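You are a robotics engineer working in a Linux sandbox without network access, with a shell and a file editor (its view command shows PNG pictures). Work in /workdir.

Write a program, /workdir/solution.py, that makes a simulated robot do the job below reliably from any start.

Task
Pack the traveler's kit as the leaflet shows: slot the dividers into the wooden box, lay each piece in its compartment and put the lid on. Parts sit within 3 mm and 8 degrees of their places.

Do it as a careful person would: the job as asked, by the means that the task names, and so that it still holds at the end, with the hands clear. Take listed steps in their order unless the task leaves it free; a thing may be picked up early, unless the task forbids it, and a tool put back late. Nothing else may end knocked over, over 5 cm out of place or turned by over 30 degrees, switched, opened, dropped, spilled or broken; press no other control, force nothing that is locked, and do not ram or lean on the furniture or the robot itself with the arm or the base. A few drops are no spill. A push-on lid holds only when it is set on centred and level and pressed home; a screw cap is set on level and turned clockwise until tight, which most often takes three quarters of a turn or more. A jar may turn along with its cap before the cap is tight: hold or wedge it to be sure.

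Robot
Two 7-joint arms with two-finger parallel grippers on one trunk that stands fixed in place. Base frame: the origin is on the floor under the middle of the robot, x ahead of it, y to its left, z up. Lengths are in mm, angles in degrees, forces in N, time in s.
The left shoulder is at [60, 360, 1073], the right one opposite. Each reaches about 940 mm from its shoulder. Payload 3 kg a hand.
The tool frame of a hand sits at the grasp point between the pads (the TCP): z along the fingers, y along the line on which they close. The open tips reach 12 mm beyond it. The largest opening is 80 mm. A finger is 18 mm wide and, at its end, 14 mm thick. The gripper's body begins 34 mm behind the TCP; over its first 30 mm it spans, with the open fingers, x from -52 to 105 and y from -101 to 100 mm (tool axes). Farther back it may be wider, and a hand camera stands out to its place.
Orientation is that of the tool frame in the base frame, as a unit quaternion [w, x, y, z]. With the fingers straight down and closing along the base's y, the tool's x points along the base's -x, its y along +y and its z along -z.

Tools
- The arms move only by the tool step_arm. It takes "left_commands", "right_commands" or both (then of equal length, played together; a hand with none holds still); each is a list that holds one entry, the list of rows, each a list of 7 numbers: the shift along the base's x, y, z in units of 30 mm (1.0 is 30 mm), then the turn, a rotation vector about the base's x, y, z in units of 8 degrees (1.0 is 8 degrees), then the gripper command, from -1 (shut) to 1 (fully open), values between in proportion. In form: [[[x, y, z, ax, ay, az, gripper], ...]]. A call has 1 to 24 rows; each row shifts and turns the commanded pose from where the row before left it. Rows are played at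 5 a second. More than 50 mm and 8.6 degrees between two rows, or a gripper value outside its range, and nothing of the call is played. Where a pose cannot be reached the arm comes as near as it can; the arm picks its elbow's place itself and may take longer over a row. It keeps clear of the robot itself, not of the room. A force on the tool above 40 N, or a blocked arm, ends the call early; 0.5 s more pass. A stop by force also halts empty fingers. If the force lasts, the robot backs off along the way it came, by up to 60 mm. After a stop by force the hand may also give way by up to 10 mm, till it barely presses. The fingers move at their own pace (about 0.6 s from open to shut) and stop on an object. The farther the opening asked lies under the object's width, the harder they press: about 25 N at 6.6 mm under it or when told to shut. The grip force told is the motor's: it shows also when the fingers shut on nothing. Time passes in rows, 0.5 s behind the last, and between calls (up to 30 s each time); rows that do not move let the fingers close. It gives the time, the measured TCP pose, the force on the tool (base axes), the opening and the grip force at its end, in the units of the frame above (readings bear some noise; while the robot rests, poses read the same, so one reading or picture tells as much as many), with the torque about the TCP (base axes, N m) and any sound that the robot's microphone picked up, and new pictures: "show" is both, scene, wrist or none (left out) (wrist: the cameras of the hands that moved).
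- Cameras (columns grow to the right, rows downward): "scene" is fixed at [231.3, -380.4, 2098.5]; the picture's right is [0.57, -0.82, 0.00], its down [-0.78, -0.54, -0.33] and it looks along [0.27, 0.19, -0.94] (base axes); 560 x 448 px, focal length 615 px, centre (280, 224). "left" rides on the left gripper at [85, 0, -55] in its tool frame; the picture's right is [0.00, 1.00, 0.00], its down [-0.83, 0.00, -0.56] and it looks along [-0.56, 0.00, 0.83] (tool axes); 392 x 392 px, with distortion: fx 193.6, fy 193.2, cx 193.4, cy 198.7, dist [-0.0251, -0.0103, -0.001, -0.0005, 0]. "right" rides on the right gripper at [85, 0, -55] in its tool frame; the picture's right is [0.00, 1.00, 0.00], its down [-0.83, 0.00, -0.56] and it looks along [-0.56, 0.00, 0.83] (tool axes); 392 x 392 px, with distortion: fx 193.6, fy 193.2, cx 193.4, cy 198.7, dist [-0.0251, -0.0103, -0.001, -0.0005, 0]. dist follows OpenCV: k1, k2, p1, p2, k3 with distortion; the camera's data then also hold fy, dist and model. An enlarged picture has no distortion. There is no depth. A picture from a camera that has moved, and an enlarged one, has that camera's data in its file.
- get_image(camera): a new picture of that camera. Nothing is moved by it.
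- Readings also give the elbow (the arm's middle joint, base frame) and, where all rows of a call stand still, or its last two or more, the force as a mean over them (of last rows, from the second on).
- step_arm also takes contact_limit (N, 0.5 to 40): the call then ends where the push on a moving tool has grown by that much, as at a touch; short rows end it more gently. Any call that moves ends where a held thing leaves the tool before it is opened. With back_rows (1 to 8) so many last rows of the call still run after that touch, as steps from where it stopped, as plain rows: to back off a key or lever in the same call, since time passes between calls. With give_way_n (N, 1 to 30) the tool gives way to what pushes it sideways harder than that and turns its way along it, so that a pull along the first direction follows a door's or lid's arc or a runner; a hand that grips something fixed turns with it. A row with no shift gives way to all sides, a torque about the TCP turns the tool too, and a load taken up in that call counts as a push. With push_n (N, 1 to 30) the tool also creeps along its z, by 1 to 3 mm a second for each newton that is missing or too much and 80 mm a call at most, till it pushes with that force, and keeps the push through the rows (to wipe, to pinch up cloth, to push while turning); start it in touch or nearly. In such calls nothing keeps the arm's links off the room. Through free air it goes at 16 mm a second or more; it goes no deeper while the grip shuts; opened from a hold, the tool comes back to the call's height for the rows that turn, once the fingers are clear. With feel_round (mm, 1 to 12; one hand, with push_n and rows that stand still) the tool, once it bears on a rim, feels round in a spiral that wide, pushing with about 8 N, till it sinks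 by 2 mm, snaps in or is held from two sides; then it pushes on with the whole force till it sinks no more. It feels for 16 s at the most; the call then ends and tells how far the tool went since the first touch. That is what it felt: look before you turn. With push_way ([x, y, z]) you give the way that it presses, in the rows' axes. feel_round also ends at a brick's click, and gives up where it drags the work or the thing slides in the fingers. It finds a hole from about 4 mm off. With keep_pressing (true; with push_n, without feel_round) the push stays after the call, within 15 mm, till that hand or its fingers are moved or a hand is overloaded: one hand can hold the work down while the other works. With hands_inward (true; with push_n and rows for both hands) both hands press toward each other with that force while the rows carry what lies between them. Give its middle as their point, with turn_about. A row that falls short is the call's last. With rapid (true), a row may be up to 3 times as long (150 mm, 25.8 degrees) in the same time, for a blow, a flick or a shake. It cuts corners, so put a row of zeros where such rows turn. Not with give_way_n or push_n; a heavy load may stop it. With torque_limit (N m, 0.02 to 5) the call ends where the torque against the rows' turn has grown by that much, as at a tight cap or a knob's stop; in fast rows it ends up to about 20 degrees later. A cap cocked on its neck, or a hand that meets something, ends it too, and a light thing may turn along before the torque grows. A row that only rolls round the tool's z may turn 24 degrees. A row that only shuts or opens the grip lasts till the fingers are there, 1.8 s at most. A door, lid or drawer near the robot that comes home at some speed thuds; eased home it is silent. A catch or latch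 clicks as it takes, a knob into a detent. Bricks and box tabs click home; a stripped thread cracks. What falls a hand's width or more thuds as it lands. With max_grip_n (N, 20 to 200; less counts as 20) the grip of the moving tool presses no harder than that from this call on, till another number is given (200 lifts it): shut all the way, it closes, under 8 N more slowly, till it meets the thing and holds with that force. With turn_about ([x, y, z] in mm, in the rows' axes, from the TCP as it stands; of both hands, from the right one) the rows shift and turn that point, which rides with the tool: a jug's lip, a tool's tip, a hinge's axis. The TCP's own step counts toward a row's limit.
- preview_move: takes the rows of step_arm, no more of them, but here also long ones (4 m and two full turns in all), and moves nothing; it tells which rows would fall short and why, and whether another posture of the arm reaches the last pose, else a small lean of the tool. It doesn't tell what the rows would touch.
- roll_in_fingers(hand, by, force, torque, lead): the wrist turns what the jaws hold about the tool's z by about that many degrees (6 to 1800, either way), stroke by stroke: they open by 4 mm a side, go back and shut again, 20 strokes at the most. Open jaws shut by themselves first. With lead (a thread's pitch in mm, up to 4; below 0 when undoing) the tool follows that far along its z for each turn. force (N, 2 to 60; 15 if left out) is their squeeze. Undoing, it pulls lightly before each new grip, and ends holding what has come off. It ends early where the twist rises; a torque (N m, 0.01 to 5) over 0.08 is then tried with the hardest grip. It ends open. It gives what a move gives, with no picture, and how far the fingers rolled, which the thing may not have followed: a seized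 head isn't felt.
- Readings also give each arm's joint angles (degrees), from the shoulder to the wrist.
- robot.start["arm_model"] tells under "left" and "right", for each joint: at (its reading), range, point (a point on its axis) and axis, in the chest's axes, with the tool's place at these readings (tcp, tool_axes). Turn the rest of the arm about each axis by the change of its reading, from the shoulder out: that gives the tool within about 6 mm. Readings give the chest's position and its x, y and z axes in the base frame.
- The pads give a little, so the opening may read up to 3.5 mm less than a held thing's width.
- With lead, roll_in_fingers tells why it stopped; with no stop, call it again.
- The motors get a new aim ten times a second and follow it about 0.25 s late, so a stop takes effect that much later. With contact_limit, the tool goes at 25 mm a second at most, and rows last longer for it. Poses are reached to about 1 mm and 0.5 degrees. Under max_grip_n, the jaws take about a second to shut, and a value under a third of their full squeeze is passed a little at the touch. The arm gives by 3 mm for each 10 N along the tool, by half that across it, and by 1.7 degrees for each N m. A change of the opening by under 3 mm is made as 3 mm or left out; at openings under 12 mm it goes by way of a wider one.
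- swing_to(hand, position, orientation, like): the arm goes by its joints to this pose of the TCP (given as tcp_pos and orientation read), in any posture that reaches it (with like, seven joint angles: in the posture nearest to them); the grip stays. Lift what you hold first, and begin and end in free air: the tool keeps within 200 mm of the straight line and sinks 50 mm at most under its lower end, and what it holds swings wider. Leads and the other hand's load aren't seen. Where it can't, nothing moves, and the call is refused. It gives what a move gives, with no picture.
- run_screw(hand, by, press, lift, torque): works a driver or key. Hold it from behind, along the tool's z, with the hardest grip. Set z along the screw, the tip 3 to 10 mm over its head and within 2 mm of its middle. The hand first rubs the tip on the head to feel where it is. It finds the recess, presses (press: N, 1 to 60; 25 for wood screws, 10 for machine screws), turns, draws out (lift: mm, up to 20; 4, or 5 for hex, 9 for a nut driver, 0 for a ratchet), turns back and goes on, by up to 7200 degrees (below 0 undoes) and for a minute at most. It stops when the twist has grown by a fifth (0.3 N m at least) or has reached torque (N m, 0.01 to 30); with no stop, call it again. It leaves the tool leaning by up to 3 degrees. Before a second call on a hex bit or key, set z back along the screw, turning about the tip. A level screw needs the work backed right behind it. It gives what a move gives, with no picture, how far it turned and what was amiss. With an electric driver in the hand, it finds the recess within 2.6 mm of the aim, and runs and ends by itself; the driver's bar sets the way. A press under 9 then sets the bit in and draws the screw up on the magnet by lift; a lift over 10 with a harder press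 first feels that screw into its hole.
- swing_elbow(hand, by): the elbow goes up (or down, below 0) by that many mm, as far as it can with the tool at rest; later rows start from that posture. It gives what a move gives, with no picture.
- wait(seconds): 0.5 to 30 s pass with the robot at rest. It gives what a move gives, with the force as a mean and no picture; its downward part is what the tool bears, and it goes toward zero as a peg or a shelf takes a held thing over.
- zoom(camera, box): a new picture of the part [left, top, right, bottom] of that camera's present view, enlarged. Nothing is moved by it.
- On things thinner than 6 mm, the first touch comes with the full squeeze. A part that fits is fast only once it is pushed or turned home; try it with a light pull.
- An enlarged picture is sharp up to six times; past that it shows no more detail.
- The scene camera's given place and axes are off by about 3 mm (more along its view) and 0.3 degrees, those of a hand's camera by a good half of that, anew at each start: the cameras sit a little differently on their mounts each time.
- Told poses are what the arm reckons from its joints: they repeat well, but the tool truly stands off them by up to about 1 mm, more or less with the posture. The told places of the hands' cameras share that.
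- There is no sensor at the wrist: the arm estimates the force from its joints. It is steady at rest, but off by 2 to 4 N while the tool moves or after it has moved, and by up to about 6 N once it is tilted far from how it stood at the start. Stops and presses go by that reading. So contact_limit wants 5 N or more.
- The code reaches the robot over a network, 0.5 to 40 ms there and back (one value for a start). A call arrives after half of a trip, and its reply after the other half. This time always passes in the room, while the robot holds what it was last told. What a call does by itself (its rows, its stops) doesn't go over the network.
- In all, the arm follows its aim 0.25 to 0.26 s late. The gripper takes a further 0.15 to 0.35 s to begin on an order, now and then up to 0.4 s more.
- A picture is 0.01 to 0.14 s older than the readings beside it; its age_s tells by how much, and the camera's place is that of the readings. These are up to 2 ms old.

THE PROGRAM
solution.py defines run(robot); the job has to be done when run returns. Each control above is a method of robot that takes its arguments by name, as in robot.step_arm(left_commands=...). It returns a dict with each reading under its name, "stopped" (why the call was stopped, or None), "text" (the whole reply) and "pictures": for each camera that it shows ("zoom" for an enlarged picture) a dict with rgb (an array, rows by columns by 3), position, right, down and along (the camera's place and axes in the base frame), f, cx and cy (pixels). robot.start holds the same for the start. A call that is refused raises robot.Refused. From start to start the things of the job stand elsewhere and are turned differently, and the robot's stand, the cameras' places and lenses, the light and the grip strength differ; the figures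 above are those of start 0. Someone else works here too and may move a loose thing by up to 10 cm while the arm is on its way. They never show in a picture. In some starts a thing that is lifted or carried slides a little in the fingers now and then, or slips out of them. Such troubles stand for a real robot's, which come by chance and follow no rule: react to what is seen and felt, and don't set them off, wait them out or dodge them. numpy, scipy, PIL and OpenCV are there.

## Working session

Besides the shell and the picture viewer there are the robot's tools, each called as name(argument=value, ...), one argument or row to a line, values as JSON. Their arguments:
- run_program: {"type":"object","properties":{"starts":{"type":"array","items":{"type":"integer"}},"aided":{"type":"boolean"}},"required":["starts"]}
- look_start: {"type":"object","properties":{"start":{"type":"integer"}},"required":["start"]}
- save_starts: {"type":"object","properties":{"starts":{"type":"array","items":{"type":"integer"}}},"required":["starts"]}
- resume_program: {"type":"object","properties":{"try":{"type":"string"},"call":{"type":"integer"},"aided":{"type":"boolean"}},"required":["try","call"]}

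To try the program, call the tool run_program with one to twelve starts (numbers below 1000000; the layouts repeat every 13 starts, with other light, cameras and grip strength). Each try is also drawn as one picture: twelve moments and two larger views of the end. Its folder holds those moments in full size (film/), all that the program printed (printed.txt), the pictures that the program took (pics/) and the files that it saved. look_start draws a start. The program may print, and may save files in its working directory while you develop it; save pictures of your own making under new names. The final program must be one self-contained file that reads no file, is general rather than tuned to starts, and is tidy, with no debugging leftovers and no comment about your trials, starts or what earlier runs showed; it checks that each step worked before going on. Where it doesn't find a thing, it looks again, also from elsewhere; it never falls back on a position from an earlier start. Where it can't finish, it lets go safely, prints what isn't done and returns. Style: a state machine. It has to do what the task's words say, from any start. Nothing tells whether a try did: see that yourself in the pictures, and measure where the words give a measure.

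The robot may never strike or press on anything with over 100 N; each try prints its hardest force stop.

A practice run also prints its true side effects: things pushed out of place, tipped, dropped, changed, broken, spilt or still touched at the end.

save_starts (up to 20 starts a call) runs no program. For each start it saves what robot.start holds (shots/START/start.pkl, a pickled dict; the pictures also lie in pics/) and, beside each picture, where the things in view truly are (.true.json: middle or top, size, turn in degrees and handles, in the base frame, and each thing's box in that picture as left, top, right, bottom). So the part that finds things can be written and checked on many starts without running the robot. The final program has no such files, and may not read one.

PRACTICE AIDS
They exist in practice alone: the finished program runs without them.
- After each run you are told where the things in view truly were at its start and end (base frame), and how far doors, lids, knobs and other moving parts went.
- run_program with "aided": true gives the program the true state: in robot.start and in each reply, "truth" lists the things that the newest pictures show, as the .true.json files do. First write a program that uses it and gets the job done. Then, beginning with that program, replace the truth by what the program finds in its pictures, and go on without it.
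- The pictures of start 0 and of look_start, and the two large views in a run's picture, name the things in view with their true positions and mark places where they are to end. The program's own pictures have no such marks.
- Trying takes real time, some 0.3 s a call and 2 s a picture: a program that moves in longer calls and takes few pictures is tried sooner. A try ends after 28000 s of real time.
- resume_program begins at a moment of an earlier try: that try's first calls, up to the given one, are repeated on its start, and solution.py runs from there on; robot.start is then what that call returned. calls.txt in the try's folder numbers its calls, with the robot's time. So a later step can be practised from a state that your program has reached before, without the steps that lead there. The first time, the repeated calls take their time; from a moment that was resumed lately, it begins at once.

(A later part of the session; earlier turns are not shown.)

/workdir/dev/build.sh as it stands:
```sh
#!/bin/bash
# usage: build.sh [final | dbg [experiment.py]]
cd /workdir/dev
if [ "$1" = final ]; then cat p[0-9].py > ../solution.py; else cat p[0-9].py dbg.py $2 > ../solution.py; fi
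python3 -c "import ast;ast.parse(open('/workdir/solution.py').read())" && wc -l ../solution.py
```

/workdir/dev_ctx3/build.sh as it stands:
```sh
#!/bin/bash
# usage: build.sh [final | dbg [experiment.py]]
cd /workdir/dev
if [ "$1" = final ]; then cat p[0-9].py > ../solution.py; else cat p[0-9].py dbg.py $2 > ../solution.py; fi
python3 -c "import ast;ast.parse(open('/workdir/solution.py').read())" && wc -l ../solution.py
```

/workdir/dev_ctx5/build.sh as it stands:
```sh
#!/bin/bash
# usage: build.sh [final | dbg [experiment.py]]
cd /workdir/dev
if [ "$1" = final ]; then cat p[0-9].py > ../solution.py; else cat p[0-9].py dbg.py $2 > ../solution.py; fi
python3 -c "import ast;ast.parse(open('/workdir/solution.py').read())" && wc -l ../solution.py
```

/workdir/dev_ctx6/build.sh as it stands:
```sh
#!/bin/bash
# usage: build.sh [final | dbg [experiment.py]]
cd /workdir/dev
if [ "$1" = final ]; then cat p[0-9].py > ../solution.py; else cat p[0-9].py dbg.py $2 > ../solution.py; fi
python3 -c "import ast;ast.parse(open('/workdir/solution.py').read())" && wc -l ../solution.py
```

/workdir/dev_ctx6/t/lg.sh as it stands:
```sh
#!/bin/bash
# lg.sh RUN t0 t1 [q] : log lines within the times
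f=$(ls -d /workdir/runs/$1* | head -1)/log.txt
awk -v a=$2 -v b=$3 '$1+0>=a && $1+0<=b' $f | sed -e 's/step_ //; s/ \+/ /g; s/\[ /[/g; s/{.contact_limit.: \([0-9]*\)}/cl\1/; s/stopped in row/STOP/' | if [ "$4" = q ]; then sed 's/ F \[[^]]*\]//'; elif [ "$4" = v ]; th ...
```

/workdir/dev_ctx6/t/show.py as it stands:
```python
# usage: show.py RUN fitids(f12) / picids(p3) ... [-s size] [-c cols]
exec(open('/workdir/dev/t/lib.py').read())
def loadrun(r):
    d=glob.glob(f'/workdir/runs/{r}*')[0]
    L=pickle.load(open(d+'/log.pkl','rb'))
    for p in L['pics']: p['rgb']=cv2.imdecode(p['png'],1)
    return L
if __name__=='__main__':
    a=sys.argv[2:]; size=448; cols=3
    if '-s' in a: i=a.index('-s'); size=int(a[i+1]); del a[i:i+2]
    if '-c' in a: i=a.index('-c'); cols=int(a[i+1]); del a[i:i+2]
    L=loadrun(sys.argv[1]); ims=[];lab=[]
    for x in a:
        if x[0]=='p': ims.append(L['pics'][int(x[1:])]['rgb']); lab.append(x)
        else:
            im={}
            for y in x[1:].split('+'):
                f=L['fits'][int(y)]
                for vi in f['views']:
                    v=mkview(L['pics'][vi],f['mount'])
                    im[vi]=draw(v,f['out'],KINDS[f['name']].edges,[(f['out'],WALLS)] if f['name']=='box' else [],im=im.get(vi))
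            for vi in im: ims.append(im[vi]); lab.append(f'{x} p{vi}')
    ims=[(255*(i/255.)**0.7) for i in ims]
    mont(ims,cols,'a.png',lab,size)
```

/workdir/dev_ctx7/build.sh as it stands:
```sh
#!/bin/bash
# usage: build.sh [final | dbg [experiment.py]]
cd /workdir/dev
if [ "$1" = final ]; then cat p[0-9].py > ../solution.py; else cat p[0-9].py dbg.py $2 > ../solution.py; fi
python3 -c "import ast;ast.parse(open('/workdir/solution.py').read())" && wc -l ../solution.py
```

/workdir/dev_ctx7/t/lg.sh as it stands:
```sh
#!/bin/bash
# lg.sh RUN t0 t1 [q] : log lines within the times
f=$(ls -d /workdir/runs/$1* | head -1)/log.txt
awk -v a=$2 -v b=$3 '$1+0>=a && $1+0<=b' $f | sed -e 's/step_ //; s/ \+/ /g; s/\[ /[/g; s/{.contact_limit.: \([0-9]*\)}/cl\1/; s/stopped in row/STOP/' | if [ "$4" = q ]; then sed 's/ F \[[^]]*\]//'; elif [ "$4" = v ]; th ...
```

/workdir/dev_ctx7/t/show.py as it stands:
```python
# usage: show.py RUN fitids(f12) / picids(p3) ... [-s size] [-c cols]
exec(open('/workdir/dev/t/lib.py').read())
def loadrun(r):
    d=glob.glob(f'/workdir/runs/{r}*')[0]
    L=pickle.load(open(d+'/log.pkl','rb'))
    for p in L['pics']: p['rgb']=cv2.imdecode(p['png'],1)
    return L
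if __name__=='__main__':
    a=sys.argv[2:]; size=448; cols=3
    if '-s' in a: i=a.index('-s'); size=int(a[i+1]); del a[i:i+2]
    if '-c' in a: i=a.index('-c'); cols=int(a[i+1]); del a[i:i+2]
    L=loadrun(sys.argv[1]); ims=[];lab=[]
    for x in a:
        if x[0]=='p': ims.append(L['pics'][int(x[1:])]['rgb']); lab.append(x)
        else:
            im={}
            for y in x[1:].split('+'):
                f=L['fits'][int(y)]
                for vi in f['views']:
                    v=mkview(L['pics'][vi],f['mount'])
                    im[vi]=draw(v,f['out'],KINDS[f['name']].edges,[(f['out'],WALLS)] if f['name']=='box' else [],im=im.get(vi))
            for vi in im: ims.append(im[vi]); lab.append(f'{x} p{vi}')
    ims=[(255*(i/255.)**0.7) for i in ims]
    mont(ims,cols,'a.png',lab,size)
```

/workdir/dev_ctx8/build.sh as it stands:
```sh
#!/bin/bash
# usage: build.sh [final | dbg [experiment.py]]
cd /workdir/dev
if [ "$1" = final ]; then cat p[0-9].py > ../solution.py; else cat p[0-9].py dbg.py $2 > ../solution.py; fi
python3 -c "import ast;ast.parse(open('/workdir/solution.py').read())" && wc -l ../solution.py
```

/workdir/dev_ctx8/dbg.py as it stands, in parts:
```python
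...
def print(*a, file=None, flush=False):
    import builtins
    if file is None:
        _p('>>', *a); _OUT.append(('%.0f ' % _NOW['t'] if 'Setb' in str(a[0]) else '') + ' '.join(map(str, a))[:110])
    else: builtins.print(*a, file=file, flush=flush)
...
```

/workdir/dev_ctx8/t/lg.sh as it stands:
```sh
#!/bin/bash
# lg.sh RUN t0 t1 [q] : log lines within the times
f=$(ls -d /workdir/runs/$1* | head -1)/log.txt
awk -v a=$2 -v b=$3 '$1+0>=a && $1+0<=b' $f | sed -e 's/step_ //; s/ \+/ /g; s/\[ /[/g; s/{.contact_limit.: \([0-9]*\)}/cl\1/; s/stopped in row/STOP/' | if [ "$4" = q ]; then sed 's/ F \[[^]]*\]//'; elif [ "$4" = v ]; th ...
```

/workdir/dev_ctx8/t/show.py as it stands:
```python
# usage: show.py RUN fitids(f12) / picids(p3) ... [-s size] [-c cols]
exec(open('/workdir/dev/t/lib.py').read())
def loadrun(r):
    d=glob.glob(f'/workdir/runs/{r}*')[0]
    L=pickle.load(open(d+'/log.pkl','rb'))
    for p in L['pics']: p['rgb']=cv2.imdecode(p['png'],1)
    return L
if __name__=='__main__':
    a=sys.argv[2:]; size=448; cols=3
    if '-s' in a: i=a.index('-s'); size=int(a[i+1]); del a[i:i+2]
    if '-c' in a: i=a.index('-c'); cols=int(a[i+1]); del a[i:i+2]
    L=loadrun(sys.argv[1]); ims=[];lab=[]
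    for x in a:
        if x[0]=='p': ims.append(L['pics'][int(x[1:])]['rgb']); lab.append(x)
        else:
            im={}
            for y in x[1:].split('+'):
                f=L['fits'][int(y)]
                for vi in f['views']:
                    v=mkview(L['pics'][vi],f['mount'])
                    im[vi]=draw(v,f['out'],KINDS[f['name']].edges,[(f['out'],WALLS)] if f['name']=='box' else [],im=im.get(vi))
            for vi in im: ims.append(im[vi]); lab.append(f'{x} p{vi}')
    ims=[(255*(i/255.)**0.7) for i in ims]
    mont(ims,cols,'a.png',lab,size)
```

View /workdir/runs/033_start1002/film.png

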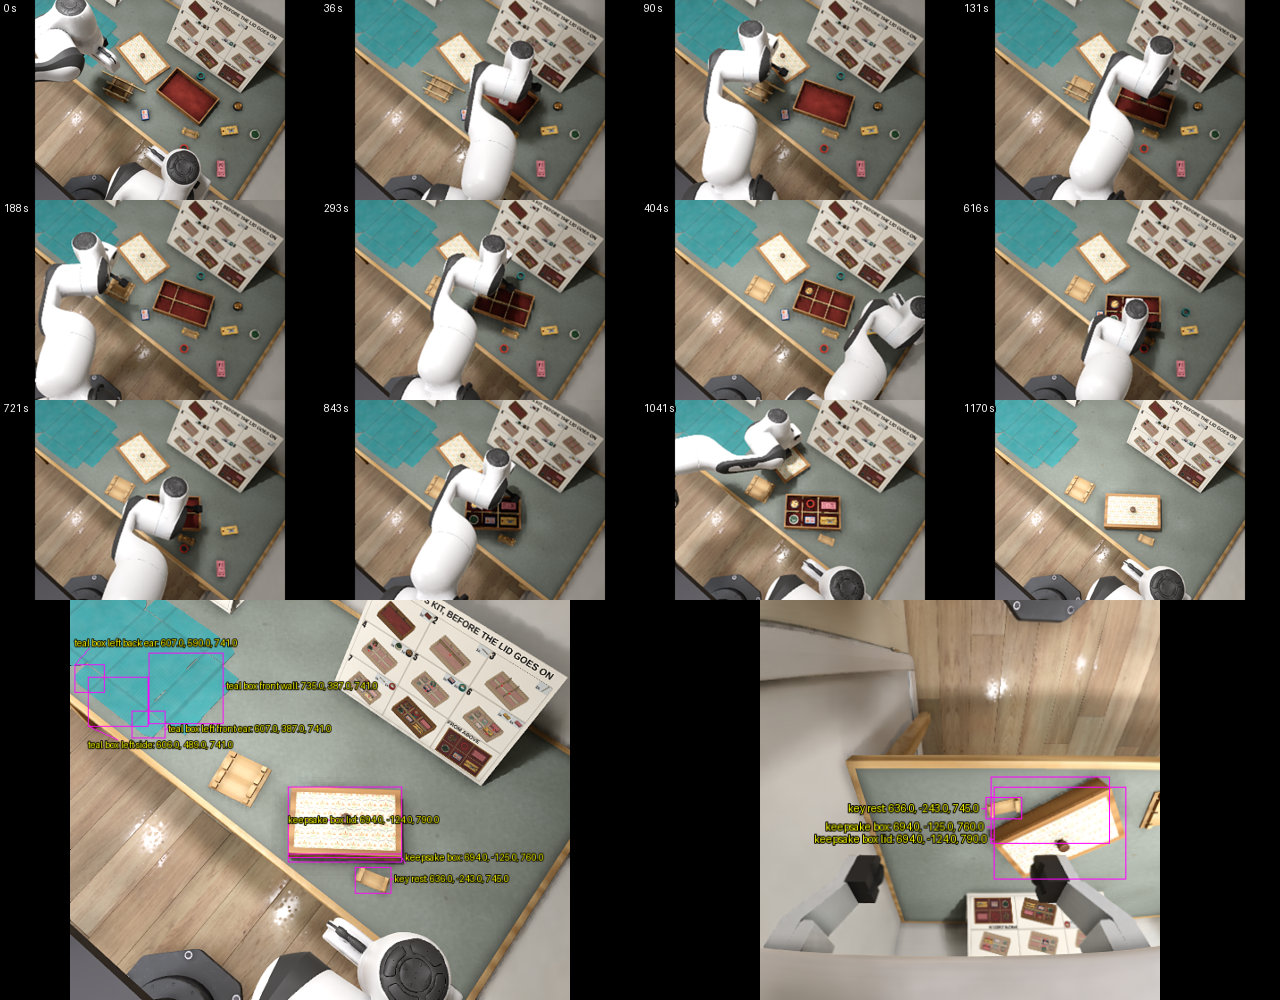

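```bash
cd /workdir && cat > dev/t/endchk.py <<'E'
# usage: endchk.py < lines "start box:x,y,yaw name:x,y,z,yaw ..."
import sys,numpy as np
P={'long':(0,0,756),'s':None,'bee':(-79.5,34.5,753),'tree':(-79.5,-34.5,753),'teal':(-10.5,34.5,752),'stamp':(-10.5,-34.5,753),'pink':(69,34.5,753),'manila':(69,-34.5,752),'red':(-10.5,34.5,767),'key':(70.2,-33.5,762),'lid':(0,0,790)}
for l in sys.stdin:
    w=l.split()
    if not w: continue
    d=[(x.split(':')[0],[float(v) for v in x.split(':')[1].split(',')]) for x in w[1:]]
    bx,by,byaw=d[0][1]; c,s=np.cos(np.radians(byaw)),np.sin(np.radians(byaw)); out=[]; worst=0; wa=0
    for n,(x,y,z,yaw) in d[1:]:
        u,v=(x-bx)*c+(y-by)*s,(y-by)*c-(x-bx)*s
        t=P[n] or (min((-45,24),key=lambda a:abs(a-u)),0,756)
        e=np.linalg.norm([u-t[0],v-t[1],z-t[2]]); per=180 if n in('s','lid') else 360
        a=0 if n in('teal','red') else abs((yaw-byaw-(90 if n=='s' else 0)+per/2)%per-per/2)
        out.append(f'{n} {e:.1f}/{a:.0f}'); worst=max(worst,e); wa=max(wa,a)
    print(w[0],f'worst {worst:.1f} mm {wa:.0f} deg |',' '.join(out),'| unlisted:',[n for n in P if n not in dict(d)])
E
cat > dev/t/end033.txt <<'E'
1001 box:739,-122,-89 long:739,-122,756,-89 s:738,-77,756,-179 s:739,-146,756,-179 bee:771,-42,753,-89 tree:703,-43,753,-90 teal:773,-111,752,0 stamp:705,-112,753,-89 red:773,-111,767,0 key:706,-192,762,-89 lid:739,-122,790,-89
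1002 box:694,-125,-54 long:694,-125,756,-54 s:708,-144,756,-144 s:668,-88,756,-144 bee:678,-40,753,-54 teal:715,-96,752,0 stamp:660,-137,753,-54 manila:707,-201,752,-54 red:716,-96,767,0 key:707,-200,762,-54 lid:694,-124,790,-54
1003 box:742,-136,-90 long:742,-136,756,-90 s:742,-160,756,-180 s:742,-91,756,-180 bee:775,-57,753,-89 tree:707,-57,753,-90 teal:775,-125,752,0 stamp:707,-124,753,-90 pink:776,-204,753,-90 manila:708,-205,752,-89 red:776,-124,767,0 key:709,-205,762,-90 lid:742,-136,790,-90
1004 box:752,-139,-86 long:752,-139,756,-86 s:754,-163,756,-176 s:749,-95,756,-176 bee:782,-58,753,-86 tree:712,-63,753,-86 teal:786,-126,752,0 stamp:717,-131,753,-86 manila:723,-211,752,-86 key:725,-212,762,-86 lid:753,-139,790,-86
1005 box:743,-222,-90 long:743,-222,756,-90 s:743,-246,756,180 s:743,-177,756,180 tree:708,-143,753,-90 teal:778,-211,752,0 stamp:709,-211,753,-90 pink:776,-291,753,-91 manila:708,-290,752,-90 red:778,-212,767,0 key:709,-292,762,-90 lid:744,-222,790,-90
1006 box:753,-152,-93 long:752,-152,756,-93 s:752,-176,756,177 s:754,-107,756,177 bee:790,-75,753,-93 stamp:719,-140,753,-93 pink:784,-222,753,-93 manila:715,-219,752,-92 red:788,-142,767,0 key:716,-220,762,-93 lid:753,-152,790,-93
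1007 box:749,-115,-79 long:749,-115,756,-79 s:754,-139,756,-170 s:741,-72,756,-169 teal:782,-99,752,0 stamp:713,-111,753,-79 red:781,-99,767,0 key:729,-191,762,-79 lid:750,-115,790,-79
E
python3 dev/t/endchk.py < dev/t/end033.txt; cp solution.py final_v1.py.txt; ls runs/033_start1002/pics | grep png | wc -l; cat runs/033_start1002/pics/010_*.json | head -40; grep -c . runs/033_start1002/calls.txt; grep zoom runs/033_start1002/calls.txt | awk '{printf "%d:%s ", NR, $2}'
```

```text
1001 worst 1.1 mm 1 deg | long 0.0/0 s 0.2/0 s 0.4/0 bee 1.1/0 tree 0.2/1 teal 0.3/0 stamp 0.7/0 red 0.3/0 key 1.1/0 lid 0.0/0 | unlisted: ['pink', 'manila']
1002 worst 2.8 mm 0 deg | long 0.0/0 s 0.4/0 s 0.7/0 bee 2.8/0 teal 0.8/0 stamp 0.2/0 manila 0.4/0 red 0.3/0 key 1.9/0 lid 1.0/0 | unlisted: ['tree', 'pink']
1003 worst 1.6 mm 1 deg | long 0.0/0 s 0.0/0 s 0.0/0 bee 1.6/1 tree 0.7/0 teal 1.6/0 stamp 1.6/0 pink 1.1/0 manila 0.5/1 red 1.6/0 key 1.3/0 lid 0.0/0 | unlisted: []
1004 worst 1.6 mm 0 deg | long 0.0/0 s 0.3/0 s 0.9/0 bee 1.3/0 tree 0.9/0 teal 0.3/0 stamp 0.2/0 manila 1.0/0 key 1.6/0 lid 1.0/0 | unlisted: ['pink', 'red']
1005 worst 1.5 mm 1 deg | long 0.0/0 s 0.0/0 s 0.0/0 tree 0.7/0 teal 0.7/0 stamp 0.7/0 pink 1.5/1 manila 1.1/0 red 0.7/0 key 0.5/0 lid 1.0/0 | unlisted: ['bee']
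1006 worst 1.7 mm 1 deg | long 1.0/0 s 0.3/0 s 1.4/0 bee 1.7/0 stamp 0.3/0 pink 0.7/0 manila 0.1/1 red 1.3/0 key 0.4/0 lid 0.0/0 | unlisted: ['tree', 'teal']
1007 worst 1.4 mm 1 deg | long 0.0/0 s 0.6/1 s 1.3/0 teal 1.4/0 stamp 0.3/0 red 0.9/0 key 0.9/0 lid 1.0/0 | unlisted: ['bee', 'tree', 'pink', 'manila']
181
940
1:11.7 2:14.8 3:19.1 4:27.0 5:33.4 6:40.6 7:54.9 8:63.6 9:68.6 10:82.1 11:86.5 12:92.4 13:110.1 14:110.2 15:110.2 16:117.2 17:133.3 18:133.4 19:137.0 20:143.2 21:163.0 22:163.0 23:163.1 24:170.0 25:181.3 26:181.4 27:184.8 28:190.8 29:210.7 30:210.7 31:210.7 32:217.7 33:229.0 34:229.1 35:233.4 36:239.4 37:257.4 38:262.5 39:268.1 40:282.3 41:282.4 42:298.4 43:298.5 44:298.6 45:298.7 46:313.2 47:313.3 48:313.4 49:313.5 50:318.4 51:326.7 52:345.8 53:348.9 54:353.9 55:360.0 56:391.2 57:397.4 58:421.5 59:430.3 60:435.9 61:449.1 62:449.2 63:460.0 64:460.1 65:460.2 66:463.7 67:500.0 68:500.1 69:512.9 70:541.9 71:544.7 72:550.4 73:557.2 74:557.3 75:576.8 76:579.9 77:584.9 78:599.7 79:607.0 80:624.9 81:629.6 82:632.8 83:638.5 84:645.0 85:645.1 86:656.6 87:656.7 88:656.7 89:659.3 90:668.1 91:693.6 92:696.8 93:702.4 94:712.9 95:712.9 96:728.0 97:728.1 98:728.2 99:733.5 100:739.7 101:745.4 102:754.4 103:754.4 104:767.0 105:767.1 106:767.2 107:770.9 108:782.5 109:788.1 110:793.9 111:793.9 112:809.2 113:809.3 114:809.4 115:811.7 116:814.6 117:820.3 118:832.3 119:832.3 120:849.4 121:849.5 122:849.6 123:852.5 124:860.5 125:865.6 126:870.3 127:870.4 128:886.9 129:887.0 130:887.1 131:889.5 132:889.6 133:889.6 134:892.0 135:892.1 136:892.2 137:894.4 138:894.4 139:894.5 140:896.9 141:897.0 142:897.0 143:899.2 144:899.3 145:899.4 146:901.6 147:901.7 148:901.8 149:901.9 150:913.5 151:919.9 152:925.8 153:941.5 154:956.2 155:956.2 156:967.9 157:967.9 158:979.6 159:979.7 160:1012.9 161:1016.0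 162:1022.4 163:1035.5 164:1049.9 165:1049.9 166:1061.7 167:1061.7 168:1091.0 169:1095.6 170:1099.4 171:1112.1 172:1126.6 173:1126.7 174:1138.4 175:1138.5 176:1150.1 177:1150.2 178:1163.4 cat: 'runs/033_start1002/pics/010_*.json': No such file or directory
```

```bash
cd /workdir && dev/build.sh dbg && ls runs/033_start1002/pics | sed -n 1,14p; sed -n '735,800p' runs/033_start1002/calls.txt | awk '{printf "%s %s %s | ", $1,$2,$4}'
```

```text
2138 ../solution.py
000_left.json
000_left.png
000_right.json
000_right.png
000_scene.json
000_scene.png
011_zoom.json
011_zoom.png
014_zoom.json
014_zoom.png
019_zoom.json
019_zoom.png
026_zoom.json
026_zoom.png
735 899.2 wait | 736 899.2 zoom | 737 899.3 zoom | 738 899.4 zoom | 739 900.6 step_arm | 740 901.6 wait | 741 901.6 zoom | 742 901.7 zoom | 743 901.8 zoom | 744 901.9 zoom | 745 903.8 step_arm | 746 906.9 step_arm | 747 909.0 step_arm | 748 910.9 step_arm | 749 912.5 step_arm | 750 913.5 wait | 751 913.5 zoom | 752 915.8 step_arm | 753 917.8 step_arm | 754 918.9 swing_to | 755 919.9 wait | 756 919.9 zoom | 757 922.2 step_arm | 758 924.1 step_arm | 759 924.8 swing_to | 760 925.8 wait | 761 925.8 zoom | 762 929.2 step_arm | 763 930.5 swing_to | 764 934.0 step_arm | 765 935.2 swing_to | 766 937.9 step_arm | 767 938.8 swing_to | 768 939.5 step_arm | 769 940.5 step_arm | 770 941.5 wait | 771 941.5 zoom | 772 942.6 step_arm | 773 944.3 step_arm | 774 945.6 step_arm | 775 946.9 step_arm | 776 948.3 step_arm | 777 949.1 step_arm | 778 952.2 step_arm | 779 955.2 step_arm | 780 956.2 wait | 781 956.2 zoom | 782 956.2 zoom | 783 958.8 step_arm | 784 959.5 step_arm | 785 961.4 step_arm | 786 962.8 step_arm | 787 964.2 step_arm | 788 965.0 step_arm | 789 966.9 step_arm | 790 967.9 wait | 791 967.9 zoom | 792 967.9 zoom | 793 970.5 step_arm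 | 794 971.2 step_arm | 795 973.1 step_arm | 796 974.5 step_arm | 797 976.0 step_arm | 798 976.7 step_arm | 799 978.6 step_arm | 800 979.6 wait | 
```

run_program(
  starts=[1002],
  aided=true,
)

```text
start 1002: the program ran to its end; ended at 844 s after 691 calls; force stops 0; side effects: none; picture: runs/034_start1002/film.png
truly, at the start (base frame, mm): keepsake box middle [795.0, -131.0, 760.0], turned -92.0 degrees; long divider middle [671.0, 136.0, 755.0], turned -79.0 degrees; short divider middle [605.0, 123.0, 755.0], turned -79.0 degrees; short divider middle [638.0, 130.0, 755.0], turned -79.0 degrees; bee seal tin middle [896.0, -335.0, 748.0], turned 111.0 degrees; tree seal tin middle [833.0, -459.0, 748.0], turned 161.0 degrees; teal washi tape middle [913.0, -122.0, 747.0], turned 162.0 degrees; postage stamp box middle [613.0, -37.0, 748.0], turned -133.0 degrees; pink ticket bundle middle [627.0, -424.0, 748.0], turned 36.0 degrees; manila tag bundle middle [781.0, -364.0, 747.0], turned -44.0 degrees; red washi tape middle [600.0, -257.0, 747.0], turned -128.0 degrees; little brass key middle [671.0, -240.0, 753.0], turned -73.0 degrees; keepsake box lid middle [824.0, 148.0, 756.0], turned -105.0 degrees; divider rest middle [638.0, 130.0, 746.0], turned -79.0 degrees; key rest middle [670.0, -239.0, 745.0], turned -73.0 degrees; teal box inner wall middle [735.0, 327.0, 741.0], turned to -0.0 degrees (shut 90.0, open 0.0)
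truly, at the end (base frame, mm): keepsake box middle [705.0, -128.0, 760.0], turned -64.0 degrees; long divider middle [704.0, -128.0, 756.0], turned -64.0 degrees; short divider middle [715.0, -150.0, 756.0], turned -154.0 degrees; short divider middle [685.0, -88.0, 756.0], turned -154.0 degrees; bee seal tin middle [703.0, -41.0, 753.0], turned -65.0 degrees; teal washi tape middle [731.0, -104.0, 752.0], turned 102.0 degrees; postage stamp box middle [669.0, -134.0, 753.0], turned -64.0 degrees; manila tag bundle middle [704.0, -206.0, 752.0], turned -64.0 degrees; red washi tape middle [732.0, -104.0, 767.0], turned 18.0 degrees; little brass key middle [705.0, -206.0, 762.0], turned -64.0 degrees; keepsake box lid middle [705.0, -129.0, 790.0], turned -65.0 degrees; key rest middle [634.0, -243.0, 745.0], turned -74.0 degrees; teal box left front ear middle [607.0, 387.0, 741.0], turned to -0.0 degrees (shut 90.0, open 0.0); teal box left side middle [606.0, 489.0, 741.0], turned to 0.0 degrees (shut 90.0, open 0.0); teal box left back ear middle [607.0, 590.0, 741.0], turned to 0.0 degrees (shut 90.0, open 0.0); teal box front wall middle [735.0, 387.0, 741.0], turned to -0.0 degrees (shut 90.0, open 0.0)
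truly, parts that move: teal box inner wall turns from 90 (shut) to 0 (open) degrees: -0 at the start, -0 to -0 on the way, -0 at the end; teal box left front ear turns from 90 (shut) to 0 (open) degrees: -0 at the start, -0 to -0 on the way, -0 at the end; teal box left side turns from 90 (shut) to 0 (open) degrees: 0 at the start, 0 to 0 on the way, 0 at the end; teal box left back ear turns from 90 (shut) to 0 (open) degrees: 0 at the start, 0 to 0 on the way, 0 at the end; teal box wall top turns from 90 (shut) to 0 (open) degrees: -0 at the start, -0 to -0 on the way, -0 at the end; teal box front wall turns from 90 (shut) to 0 (open) degrees: -0 at the start, -0 to -0 on the way, -0 at the end
383 Setback: the teal tape is not where it was.
pics 140 cpu 38
```

```bash
cd /workdir && cat dev/t/track.py | head -20; python3 dev/t/track.py 034_start1002 'key rest' | head -20; python3 dev/t/track.py 034_start1002 'keepsake box' | head -30; grep -E "STATE|SETBACK" runs/034_start1002/log.txt | awk '{printf "%s %s %s %s| ", $1,$3,$4,$5}' | cut -c1-3000
```

```text
# track.py RUN name : true pose changes over the run
import sys,pickle,glob,numpy as np
L=pickle.load(open(glob.glob(f'/workdir/runs/{sys.argv[1]}')[0]+'/log.pkl','rb'))
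for name in sys.argv[2:]:
    last=None
    for p in L['pics']:
        for t in p['truth'] or []:
            if t['name'].startswith(name) and 'size' in t and (name!='keepsake box' or t['name']==name):
                v=np.r_[t['centre'],t['yaw'],t['tilt']]
                if last is None or np.abs(v-last).max()>2.5: print(name,p['t'],v); last=v
key rest 14.8 [ 670. -239.  745.  -73.    0.]
key rest 382.6 [ 634. -243.  745.  -74.    0.]
keepsake box 11.7 [ 795. -131.  760.  -92.    0.]
keepsake box 81.9 [ 755. -141.  760.  -72.    0.]
keepsake box 382.6 [ 697. -138.  760.  -74.    0.]
keepsake box 437.6 [ 704. -129.  760.  -64.    0.]
0.0 begin  | 4.7 survey  | 55.3 choose  | 55.3 slide_box  | 81.9 choose  | 85.3 plan_packing long divider| 85.3 fetch long divider| 97.8 level long divider| 107.7 slot long divider| 125.0 choose long divider| 125.0 verify long divider| 134.7 choose long divider| 138.4 plan_packing first short| 138.4 fetch first short| 149.9 level first short| 160.2 slot first short| 177.3 choose first short| 177.3 verify first short| 181.8 choose first short| 185.3 plan_packing second short| 185.3 fetch second short| 196.3 level second short| 206.6 slot second short| 224.6 choose second short| 224.6 verify second short| 229.5 choose second short| 233.8 plan_packing bee tin| 233.8 plan_clearing bee tin| 233.8 fetch bee tin| 245.8 stage bee tin| 252.5 choose bee tin| 257.8 plan_packing bee tin| 257.8 fetch bee tin| 270.0 lay bee tin| 289.2 choose bee tin| 289.2 verify bee tin| 299.1 choose bee tin| 304.4 plan_packing tree tin| 304.4 fetch tree tin| 319.5 lay tree tin| 337.4 choose tree tin| 337.4 verify tree tin| 342.5 choose tree tin| 346.2 plan_packing teal tape| 346.2 plan_clearing teal tape| 346.2 drag teal tape| 370.3 choose teal tape| 382.6 the teal tape|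 382.6 recover teal tape| 384.2 survey teal tape| 398.1 choose teal tape| 398.1 slide_box teal tape| 437.6 choose teal tape| 440.5 plan_packing teal tape| 440.5 plan_clearing teal tape| 440.5 fetch teal tape| 460.8 stage teal tape| 471.7 choose teal tape| 484.2 plan_packing teal tape| 484.2 fetch teal tape| 496.1 lay teal tape| 508.1 choose teal tape| 508.1 verify teal tape| 513.1 choose teal tape| 516.2 plan_packing stamp box| 516.2 plan_clearing stamp box| 516.2 fetch stamp box| 530.8 stage stamp box| 541.1 choose stamp box| 550.2 plan_packing stamp box| 550.2 fetch stamp box| 560.6 lay stamp box| 575.5 choose stamp box| 575.5 verify stamp box| 583.9 choose stamp box| 589.4 plan_packing pink tickets| 589.4 fetch pink tickets| 602.4 lay pink tickets| 617.8 choose pink tickets| 617.8 verify pink tickets| 625.9 choose pink tickets| 629.7 plan_packing manila tags| 629.7 fetch manila tags| 648.6 lay manila tags| 660.4 choose manila tags| 660.4 verify manila tags| 669.2 choose manila tags| 672.8 plan_packing red tape| 672.8 fetch red tape| 682.7 lay red tape| 699.0 choose red tape| 699.0 verify red tape| 709.9 choose red tape| 712.9 plan_packing key | 712.9 fetch key | 726.4 lay key | 736.4 choose key | 736.4 verify key | 745.2 choose key | 745.2 verify key | 747.9 choose red tape| 747.9 verify red tape| 750.4 choose manila tags| 750.4 verify manila tags| 752.8 choose pink tickets| 752.8 verify pink tickets| 755.4 choose stamp box| 755.4 verify stamp box| 757.8 choose tree tin| 757.8 verify tree tin| 760.4 choose bee tin| 760.4 plan_packing lid | 784.6 plan_packing lid | 784.6 fetch lid | 810.6 fit_lid lid | 826.5 verify_lid lid | 836.8 choose lid | 836.8 finish lid | 
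```

```bash
cd /workdir && W=210 dev/t/lg.sh 034_start1002 340 440 v; python3 dev/t/track.py 034_start1002 'teal washi'
```

```text
 342.5 fit59 box v[50] q0.90 [753.8 -140.9 739.8] -71.9/0.0 moved [-0.4 -0.5 -0.2] -0.1 err [-1.2 -0.9 -0.2] 0.1 tilt 0
 342.5 fit60 box v[51] q0.88 [754. -141. 739.8] -71.9/0.0 moved [0.2 0.1 0. ] 0.0 err [-1. -1. -0.2] 0.1 tilt 0
 342.5 ident61 tree tin v[52] q0.87 [696.2 -76.5 744.8] -72.9/0.0 moved [0.2 -0.3 0. ] -1.0 err [-0.8 -0.5 -0.2] -0.9 tilt 0
 342.5 off tree tin [0.2 -0.3 0. ] -1.0 lean 0.0
 342.5 STATE choose tree tin
 346.2 sign teal tape 0.0
 346.2 ident62 teal tape v[53] q0.99 [911.6 -123.2 740. ] 0.0/0.0 moved [0.2 -0.3 0. ] 0.0 err [-1.4 -1.2 0.5] -162.0 tilt 0
 346.2 STATE plan_packing teal tape
 346.2 STATE plan_clearing teal tape
 346.2 STATE drag teal tape
 370.3 STATE choose teal tape
 382.6 sign teal tape 0.0
 382.6 ident63 teal tape v[54] q0.07 [845.6 -100.4 740. ] 0.1/0.0 moved [-0.5 -1. 0. ] 0.0 err [-39.4 6.6 0.5] -165.9 tilt 0
 382.6 sign teal tape 0.0
 382.6 ident64 teal tape v[55] q0.14 [856.9 -97.8 740. ] 0.1/0.0 moved [10.9 1.7 0. ] 0.0 err [-28.1 9.2 0.5] -165.9 tilt 0
 382.6 sign teal tape 0.0
 382.6 ident65 teal tape v[55] q0.06 [851.1 -92.1 740. ] 0.0/0.0 moved [-6.9 3.9 0. ] 0.0 err [-33.9 14.9 0.5] -166.0 tilt 0
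 382.6 SETBACK the teal tape is not where it was
 382.6 >> Setback: the teal tape is not where it was.
 382.6 STATE recover teal tape
 384.2 STATE survey teal tape
 398.1 fit66 box v[56, 57, 58] q0.87 [696.1 -138.9 740.9] 105.7/0.0 moved [2.5 -2.8 0.9] 0.7 err [-0.9 -0.9 0.9] 179.7 tilt 0
 398.1 fit67 lid v[56, 57, 58] q0.99 [823.7 147.2 740. ] 75.0/0.0 moved [-0.2 0. 0. ] 0.0 err [-0.3 -0.8 -10.5] -180.0 tilt 0
 398.1 fit68 divider rest v[56, 57, 58] q0.70 [636.9 129. 740. ] 101.6/0.0 moved [-0.3 -1.3 0. ] 0.4 
 398.1 fit69 pink tickets v[56, 57, 58] q1.00 [625.8 -422.8 740. ] 35.8/0.0 moved [0.1 -0.1 0. ] -0.1 err [-1.2 1.2 0. ] -0.2 tilt 0
 398.1 fit70 stamp box v[56, 57, 58] q0.35 [612. -47.9 740. ] 44.4/0.0 moved [-7.1 -7.6 0. ] -2.3 err [19. -22.9 -0.1] -171.6 tilt 0
 398.1 fit71 teal tape v[56, 57, 58] q0.09 [845.2 -101.4 740. ] 0.1/0.0 moved [-0.9 -2. 0. ] 0.0 err [-39.8 5.6 0.5] -165.9 tilt 0
 398.1 fit72 red tape v[56, 57, 58] q0.90 [598.7 -257. 740. ] 0.0/0.0 moved [0.1 -0.1 0. ] 0.0 err [-1.3 -0. 0.5] 128.0 tilt 0
 398.1 fit73 manila tags v[56, 57, 58] q0.91 [779.5 -364.4 740. ] 135.4/0.0 moved [-0. -0.1 0. ] 0.0 err [-1.5 -0.4 0.4] 179.4 tilt 0
 398.1 fit74 key rest v[56, 57, 58] q0.45 [664.2 -239.9 740. ] 106.2/0.0 moved [-0.4 4.3 0. ] -1.0 err [30.2 3.1 0.5] -179.8 tilt 0
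 398.1 fit75 stamp box v[56, 57, 58] q0.70 [591.9 -25.5 740. ] 35.3/0.0 moved [0.2 0.5 0. ] -2.2 err [-1.1 -0.5 -0.1] 179.3 tilt 0
 398.1 fit76 teal tape v[56, 57, 58] q0.88 [884.6 -108. 740. ] 0.0/0.0 moved [2.6 2. 0. ] 0.0 err [-0.4 -1. 0.5] -166.0 tilt 0
 398.1 fit77 key rest v[56, 57, 58] q0.69 [632.9 -243.2 740. ] 105.9/0.0 moved [1.4 4.9 0. ] 8.4 err [-1.1 -0.2 0.5] 179.9 tilt 0
 398.1 STATE choose teal tape
 398.1 STATE slide_box teal tape
 413.1 fit78 box v[59] q0.79 [696.5 -138.6 740.3] -74.5/0.0 moved [-0.1 0.5 0.3] -0.2 err [-0.5 -0.6 0.3] -0.5 tilt 0
 420.4 fit79 box v[60] q0.87 [697.1 -138.6 739.8] -74.5/0.0 moved [0.2 0.6 -0.2] -0.0 err [0.1 -0.6 -0.2] -0.5 tilt 0
 437.6 fit80 box v[61] q0.77 [703.1 -128.9 740.5] -64.4/0.0 moved [-0.3 -0.9 0.5] -0.0 err [-0.9 0.1 0.5] -0.4 tilt 0
 437.6 STATE choose teal tape
teal washi 11.7 [ 913. -122.  747.  162.    0.]
teal washi 382.6 [ 885. -107.  747.  166.    0.]
teal washi 484.2 [ 828. -268.  747.  141.    0.]
teal washi 501.4 [ 730. -104.  815.  102.    0.]
teal washi 513.1 [ 731. -103.  752.  102.    0.]
```

```bash
cd /workdir && cat dev/t/lg.sh; W=230 dev/t/lg.sh 034_start1002 346 383; python3 dev/t/show.py 034_start1002 p53 p54 -s 500
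```

```text
#!/bin/bash
# lg.sh RUN t0 t1 [q] : log lines within the times
f=$(ls -d /workdir/runs/$1* | head -1)/log.txt
awk -v a=$2 -v b=$3 '$1+0>=a && $1+0<=b' $f | sed -e 's/step_ //; s/ \+/ /g; s/\[ /[/g; s/{.contact_limit.: \([0-9]*\)}/cl\1/; s/stopped in row/STOP/' | if [ "$4" = q ]; then sed 's/ F \[[^]]*\]//'; elif [ "$4" = v ]; then grep -v '#'; else sed 's/ q \[[^]]*\]//'; fi | cut -c1-${W:-150}
 346.2 sign teal tape 0.0
 346.2 ident62 teal tape v[53] q0.99 [911.6 -123.2 740. ] 0.0/0.0 moved [0.2 -0.3 0. ] 0.0 err [-1.4 -1.2 0.5] -162.0 tilt 0
 346.2 STATE plan_packing teal tape
 346.2 STATE plan_clearing teal tape
 346.2 STATE drag teal tape
 348.9 #279 r n10 [804.8, -143.2, 963.7] yaw 73.4 lean 5.6 w 13.5 F [-1.0, 0.4, -0.6] 
 351.8 #280 r n12 [806.9, -130.6, 963.5] yaw 144.5 lean 12.8 w 13.5 F [-2.4, 0.2, -1.1] 
 352.9 #281 swing r n0 [807.8, -131.1, 963.4] yaw 144.3 lean 12.9 w 13.5 F [-1.5, 0.0, -1.4] 
 355.2 #282 r n9 [809.7, -121.5, 963.3] yaw -164.8 lean 17.9 w 13.5 F [-1.4, -0.4, -1.5] 
 356.1 #283 swing r n0 [809.7, -121.3, 963.5] yaw -164.9 lean 17.9 w 13.5 F [-1.3, 0.0, -1.1] 
 357.4 #284 r n4 [907.9, -122.3, 963.9] yaw -164.9 lean 34.8 w 13.5 F [-1.1, 0.0, -1.2] 
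 359.1 #285 r n6 [908.3, -122.0, 783.3] yaw -165.0 lean 34.9 w 13.5 F [-2.1, -0.3, -0.3] 
 361.2 #286 r n10 [908.3, -121.5, 769.6] yaw -165.0 lean 34.9 w 13.5 F [-1.1, 0.1, 0.4] cl5 STOP 8 (right hand): the force on the tool changed by as much as was asked; the commanded pose now lies on the row's line, as far along as
 362.4 #287 r n5 [909.1, -121.3, 769.4] yaw -165.0 lean 34.9 w 13.5 F [-1.4, 0.2, 1.0] cl5 STOP 3 (right hand): the force on the tool changed by as much as was asked; the commanded pose now lies on the row's line, as far along as 
 367.7 #288 r n24 [849.5, -100.6, 762.0] yaw -164.9 lean 34.5 w 13.5 F [-0.3, -0.5, 3.1] {'push_n': 8, 'push_way': [0, 0, -1]} 
 369.2 #289 r n5 [843.1, -97.9, 758.1] yaw -164.8 lean 34.3 w 13.5 F [1.3, -1.8, 5.3] {'push_n': 8, 'push_way': [0, 0, -1]} 
 370.3 #290 r n3 [842.3, -98.2, 766.1] yaw -165.0 lean 35.0 w 13.5 F [-1.9, -0.9, -0.4] 
 370.3 STATE choose teal tape
 371.7 #291 r n4 [842.1, -97.9, 885.4] yaw -164.9 lean 35.0 w 13.5 F [-1.4, -0.8, 0.8] 
 372.8 #292 r n3 [809.5, -98.0, 885.8] yaw -165.0 lean 18.5 w 13.5 F [-1.2, 0.0, -1.9] 
 375.1 #293 r n9 [803.3, -103.7, 885.6] yaw 142.5 lean 12.5 w 13.5 F [-0.9, -0.4, -0.9] 
 378.1 #294 r n12 [796.1, -112.0, 885.2] yaw 70.9 lean 5.0 w 13.5 F [-1.7, -0.7, 0.2] 
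 379.3 #295 swing r n0 [796.2, -111.9, 885.3] yaw 71.0 lean 5.4 w 13.5 F [-0.9, 0.1, -2.3] 
 381.6 #296 r n9 [791.0, -117.6, 885.2] yaw 18.3 lean 0.3 w 13.5 F [-1.5, 0.1, -0.1] 
 382.6 sign teal tape 0.0
 382.6 ident63 teal tape v[54] q0.07 [845.6 -100.4 740. ] 0.1/0.0 moved [-0.5 -1. 0. ] 0.0 err [-39.4 6.6 0.5] -165.9 tilt 0
 382.6 sign teal tape 0.0
 382.6 ident64 teal tape v[55] q0.14 [856.9 -97.8 740. ] 0.1/0.0 moved [10.9 1.7 0. ] 0.0 err [-28.1 9.2 0.5] -165.9 tilt 0
 382.6 sign teal tape 0.0
 382.6 ident65 teal tape v[55] q0.06 [851.1 -92.1 740. ] 0.0/0.0 moved [-6.9 3.9 0. ] 0.0 err [-33.9 14.9 0.5] -166.0 tilt 0
 382.6 SETBACK the teal tape is not where it was
 382.6 >> Setback: the teal tape is not where it was.
 382.6 STATE recover teal tape
```

View /workdir/runs/034_start1002/film.png

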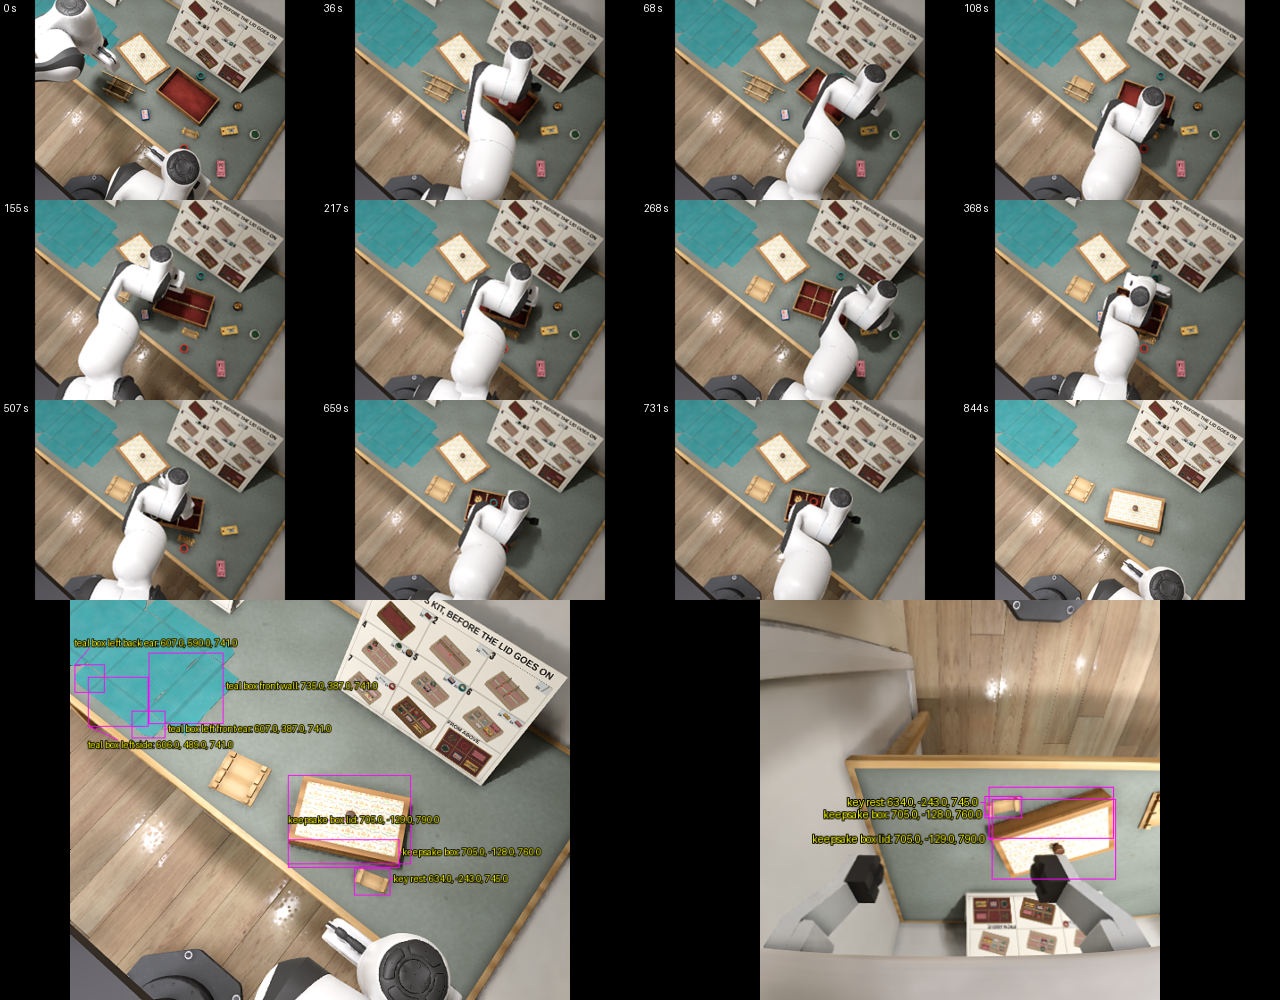

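```bash
cd /workdir && cat dev/e6.py | head -30; echo ----; cat dev/t/plan.py | head -40; echo ----; sed -n 30,70p dev/t/simplan.py; cat runs/033_start1002/pics/781_zoom.json
```

```text
def run(robot):
    a=A(robot); out={}
    T={}
    for t in robot.start['truth'] if isinstance(robot.start['truth'],list) else robot.start['truth']['things']: T[t['name']+(str(round(t['centre'][0])) if 'short' in t['name'] else '')]=t
    def keep(name,r,h):
        out.setdefault(name,[]).append(dict(r['pictures']['zoom'],tcp=a.pose(h)[0],R=a.pose(h)[1],w=a.st[h+'_width'],truth=r.get('truth')))
    def box(name,b,h='right'): keep(name,robot.zoom(camera=h,box=b),h)
    def shot(name,X,z,h='right'):
        c=robot.start['pictures'][h]; p,R=a.pose(h); C=p+R@[85,0,-55]; M=np.array([[0,1,0],[-.8264,0,-.5632],[-.5632,0,.8264]])@R.T
        v=M@(np.array(X)-C); u=c['f']*v[:2]/v[2]+[c['cx'],c['cy']]; s=int(392/z)
        u=np.clip(np.round(u-s/2),0,392-s).astype(int).tolist()
        box(name,u+[u[0]+s,u[1]+s],h)
    a.go('left',[430,430,1050],DOWN)
    box('lfing',[70,200,322,392],'left')
    for az in (38,18,-2):
        d=np.array([np.cos(np.radians(az)),np.sin(np.radians(az))])
        a.go('right',[*(np.array([60,-360])+645*d),1085],Rz(az)@DOWN)
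        box('survey',[78,0,308,230])
        for t in out['survey'][-1]['truth'] or []:
            if 'short' not in t['name']: T[t['name']]=t
    a.go('right',[650,-300,900],DOWN)
    a.grip('right',30)
    shot('fing',a.pose('right')[0],3.5)
    a.grip('right',80)
    B=np.array(T['keepsake box']['centre'])
    for yaw in (0,90,180,-80):
        a.go('right',[B[0]-30+40*np.cos(np.radians(yaw))*0,B[1],900],Rz(yaw/2)@DOWN)
        a.go('right',[min(B[0],800),B[1],890],Rz(yaw)@DOWN)
        shot('box',B,1.25)
    a.go('right',[700,-200,900],DOWN)
----
exec(open('/workdir/dev/t/lib.py').read())
FAR=[936,956,940,948,952,940,966,950,944,958,948,962,950]; RIGHT={4:-630,10:-580}
def world(s):
    T=alltruth(s); P={n:tpose(T[t]) for n,t in TN.items() if t in T}
    L=P['long divider']
    if 'divider rest' not in P: P['divider rest']=L@frame((0,-34,-4))
    if 'key rest' not in P: P['key rest']=P['key']@frame((0,0,-11))
    P['first short divider']=L@frame((0,-34,0)); P['second short divider']=L@frame((0,-68,0))
    return World(P,dict(near=frame((550,-150,740),180),right=frame((720,RIGHT.get(s,-530),740),-90),far=frame((FAR[s],-160,740),0)))
def desc(m): return f"yaw{yaw_of(m.take)-180+360*(yaw_of(m.take)<45):.0f}/t{lean_of(m.take):.0f}/c{m.cost:.1f}"
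def sim(w,log):
    todo=list(PLACES)
    def stage(n,later=None):
        m=w.staging(n,later)
        if not m: log(f'NOSTAGE {n}'); return False
        tw=w.fetching(n)[0][3]
        P=m.leave@inverse(m.take)@w.poses[n]@frame(yaw=tw); w.poses[n]=frame((*P[:2,3],740),yaw_of(P)); log(f'stage {n[:6]} {desc(m)} tw{tw} ->{np.round(w.poses[n][:2,3])}'); return True
    def slide(names):
        g=w.box_goal(names)
        if not g: log('NOGOAL'); return False
        for n in g[1]:
            if not stage(n,g[0]): return False
        d=g[0][:2,3]-w.poses['box'][:2,3]; log(f"slide {np.round(d)} {wrap(yaw_of(g[0])-yaw_of(w.poses['box'])):.0f}")
        D=g[0]@inverse(w.poses['box'])
        for n in PLACES:
            if n not in todo: w.poses[n]=D@w.poses[n]
        w.poses['box']=g[0]; return True
    if not w.serves(todo): slide(todo) or slide(todo[:-1])
    for n in list(todo):
        for k in range(6):
            m=w.packing(n)
            if m: break
            if n in PIECES and stage(n): continue
            if n in PIECES and (p:=w.pulling(n)):
                w.poses[n]=p.leave@inverse(p.take)@w.poses[n]; log(f"pull {n[:6]} {desc(p)} ->{np.round(w.poses[n][:2,3])}"); continue
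            if (b:=w.blocker(n)) and stage(b): continue
            slide(todo) or slide([n])
        if not m: log('FAIL '+n); return False
        if n not in PIECES or m.cost>1.5: log(f'{n[:6]} {desc(m)}')
        w.poses[n]=w.place(n); todo.remove(n)
----
        s.true[n]=s.world.poses[n]=laid_on(740,m.leave@inverse(m.take)@s.world.poses[n]@frame(yaw=tw)); s.log.append(f'stage {n[:4]} t{lean_of(m.take):.0f}'); return s.choose
    def drag(s):
        m,n=s.move,s.name; s.true[n]=s.world.poses[n]=m.leave@inverse(m.take)@s.world.poses[n]; s.log.append(f'PULL {n[:4]} t{lean_of(m.take):.0f}'); return s.choose
    def slide_box(s):
        if not s.world.sliding(s.box_goal): raise Setback('no way to box')
        s.log.append('slide'); s.true['box']=s.box_goal@frame((*s.rng.normal(0,1.5,2),0),s.rng.normal(0,.5)); s.set_box(s.true['box']); s.box_goal=None; return s.choose
    def lay(s): s.todo.remove(s.name); s.set_box(s.world.poses['box']); return s.choose
    level=fit_lid=lay
    def recover(s):
        s.setbacks+=1; return s.survey if s.setbacks<4 else None
    def finish(s): return None
def trial(k):
    rng=np.random.default_rng(k); w=world(k%13); w.borders['right'][1,3]+=rng.choice([-2,0,2,2,4]); w=World(w.poses,w.borders)
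    n=rng.choice(PIECES[:-1]); shove=None if k<13 else (n,n) if rng.random()<.75 else (rng.choice(DIVIDERS),'box')
    P=Sim(w,rng,shove); st=P.survey; t0=time.time()
    while st:
        try: st=st()
        except Setback as e: P.log.append('!!'+str(e)); st=P.recover
    return P,time.time()-t0
if __name__=='__main__':
    for k in eval(sys.argv[1]):
        P,t=trial(k); print(k,k%13,'FAIL '+P.todo[0] if P.todo else 'ok','%.0fs'%t,'; '.join(P.log),flush=True)
{"position": [719.2, -174.9, 935.9], "right": [-0.2688, 0.9632, -0.0012], "down": [0.7954, 0.2226, 0.5637], "along": [0.5432, 0.1506, -0.826], "f": 159.5, "cx": 190.2, "cy": 198.3, "age_s": 0.109}
```

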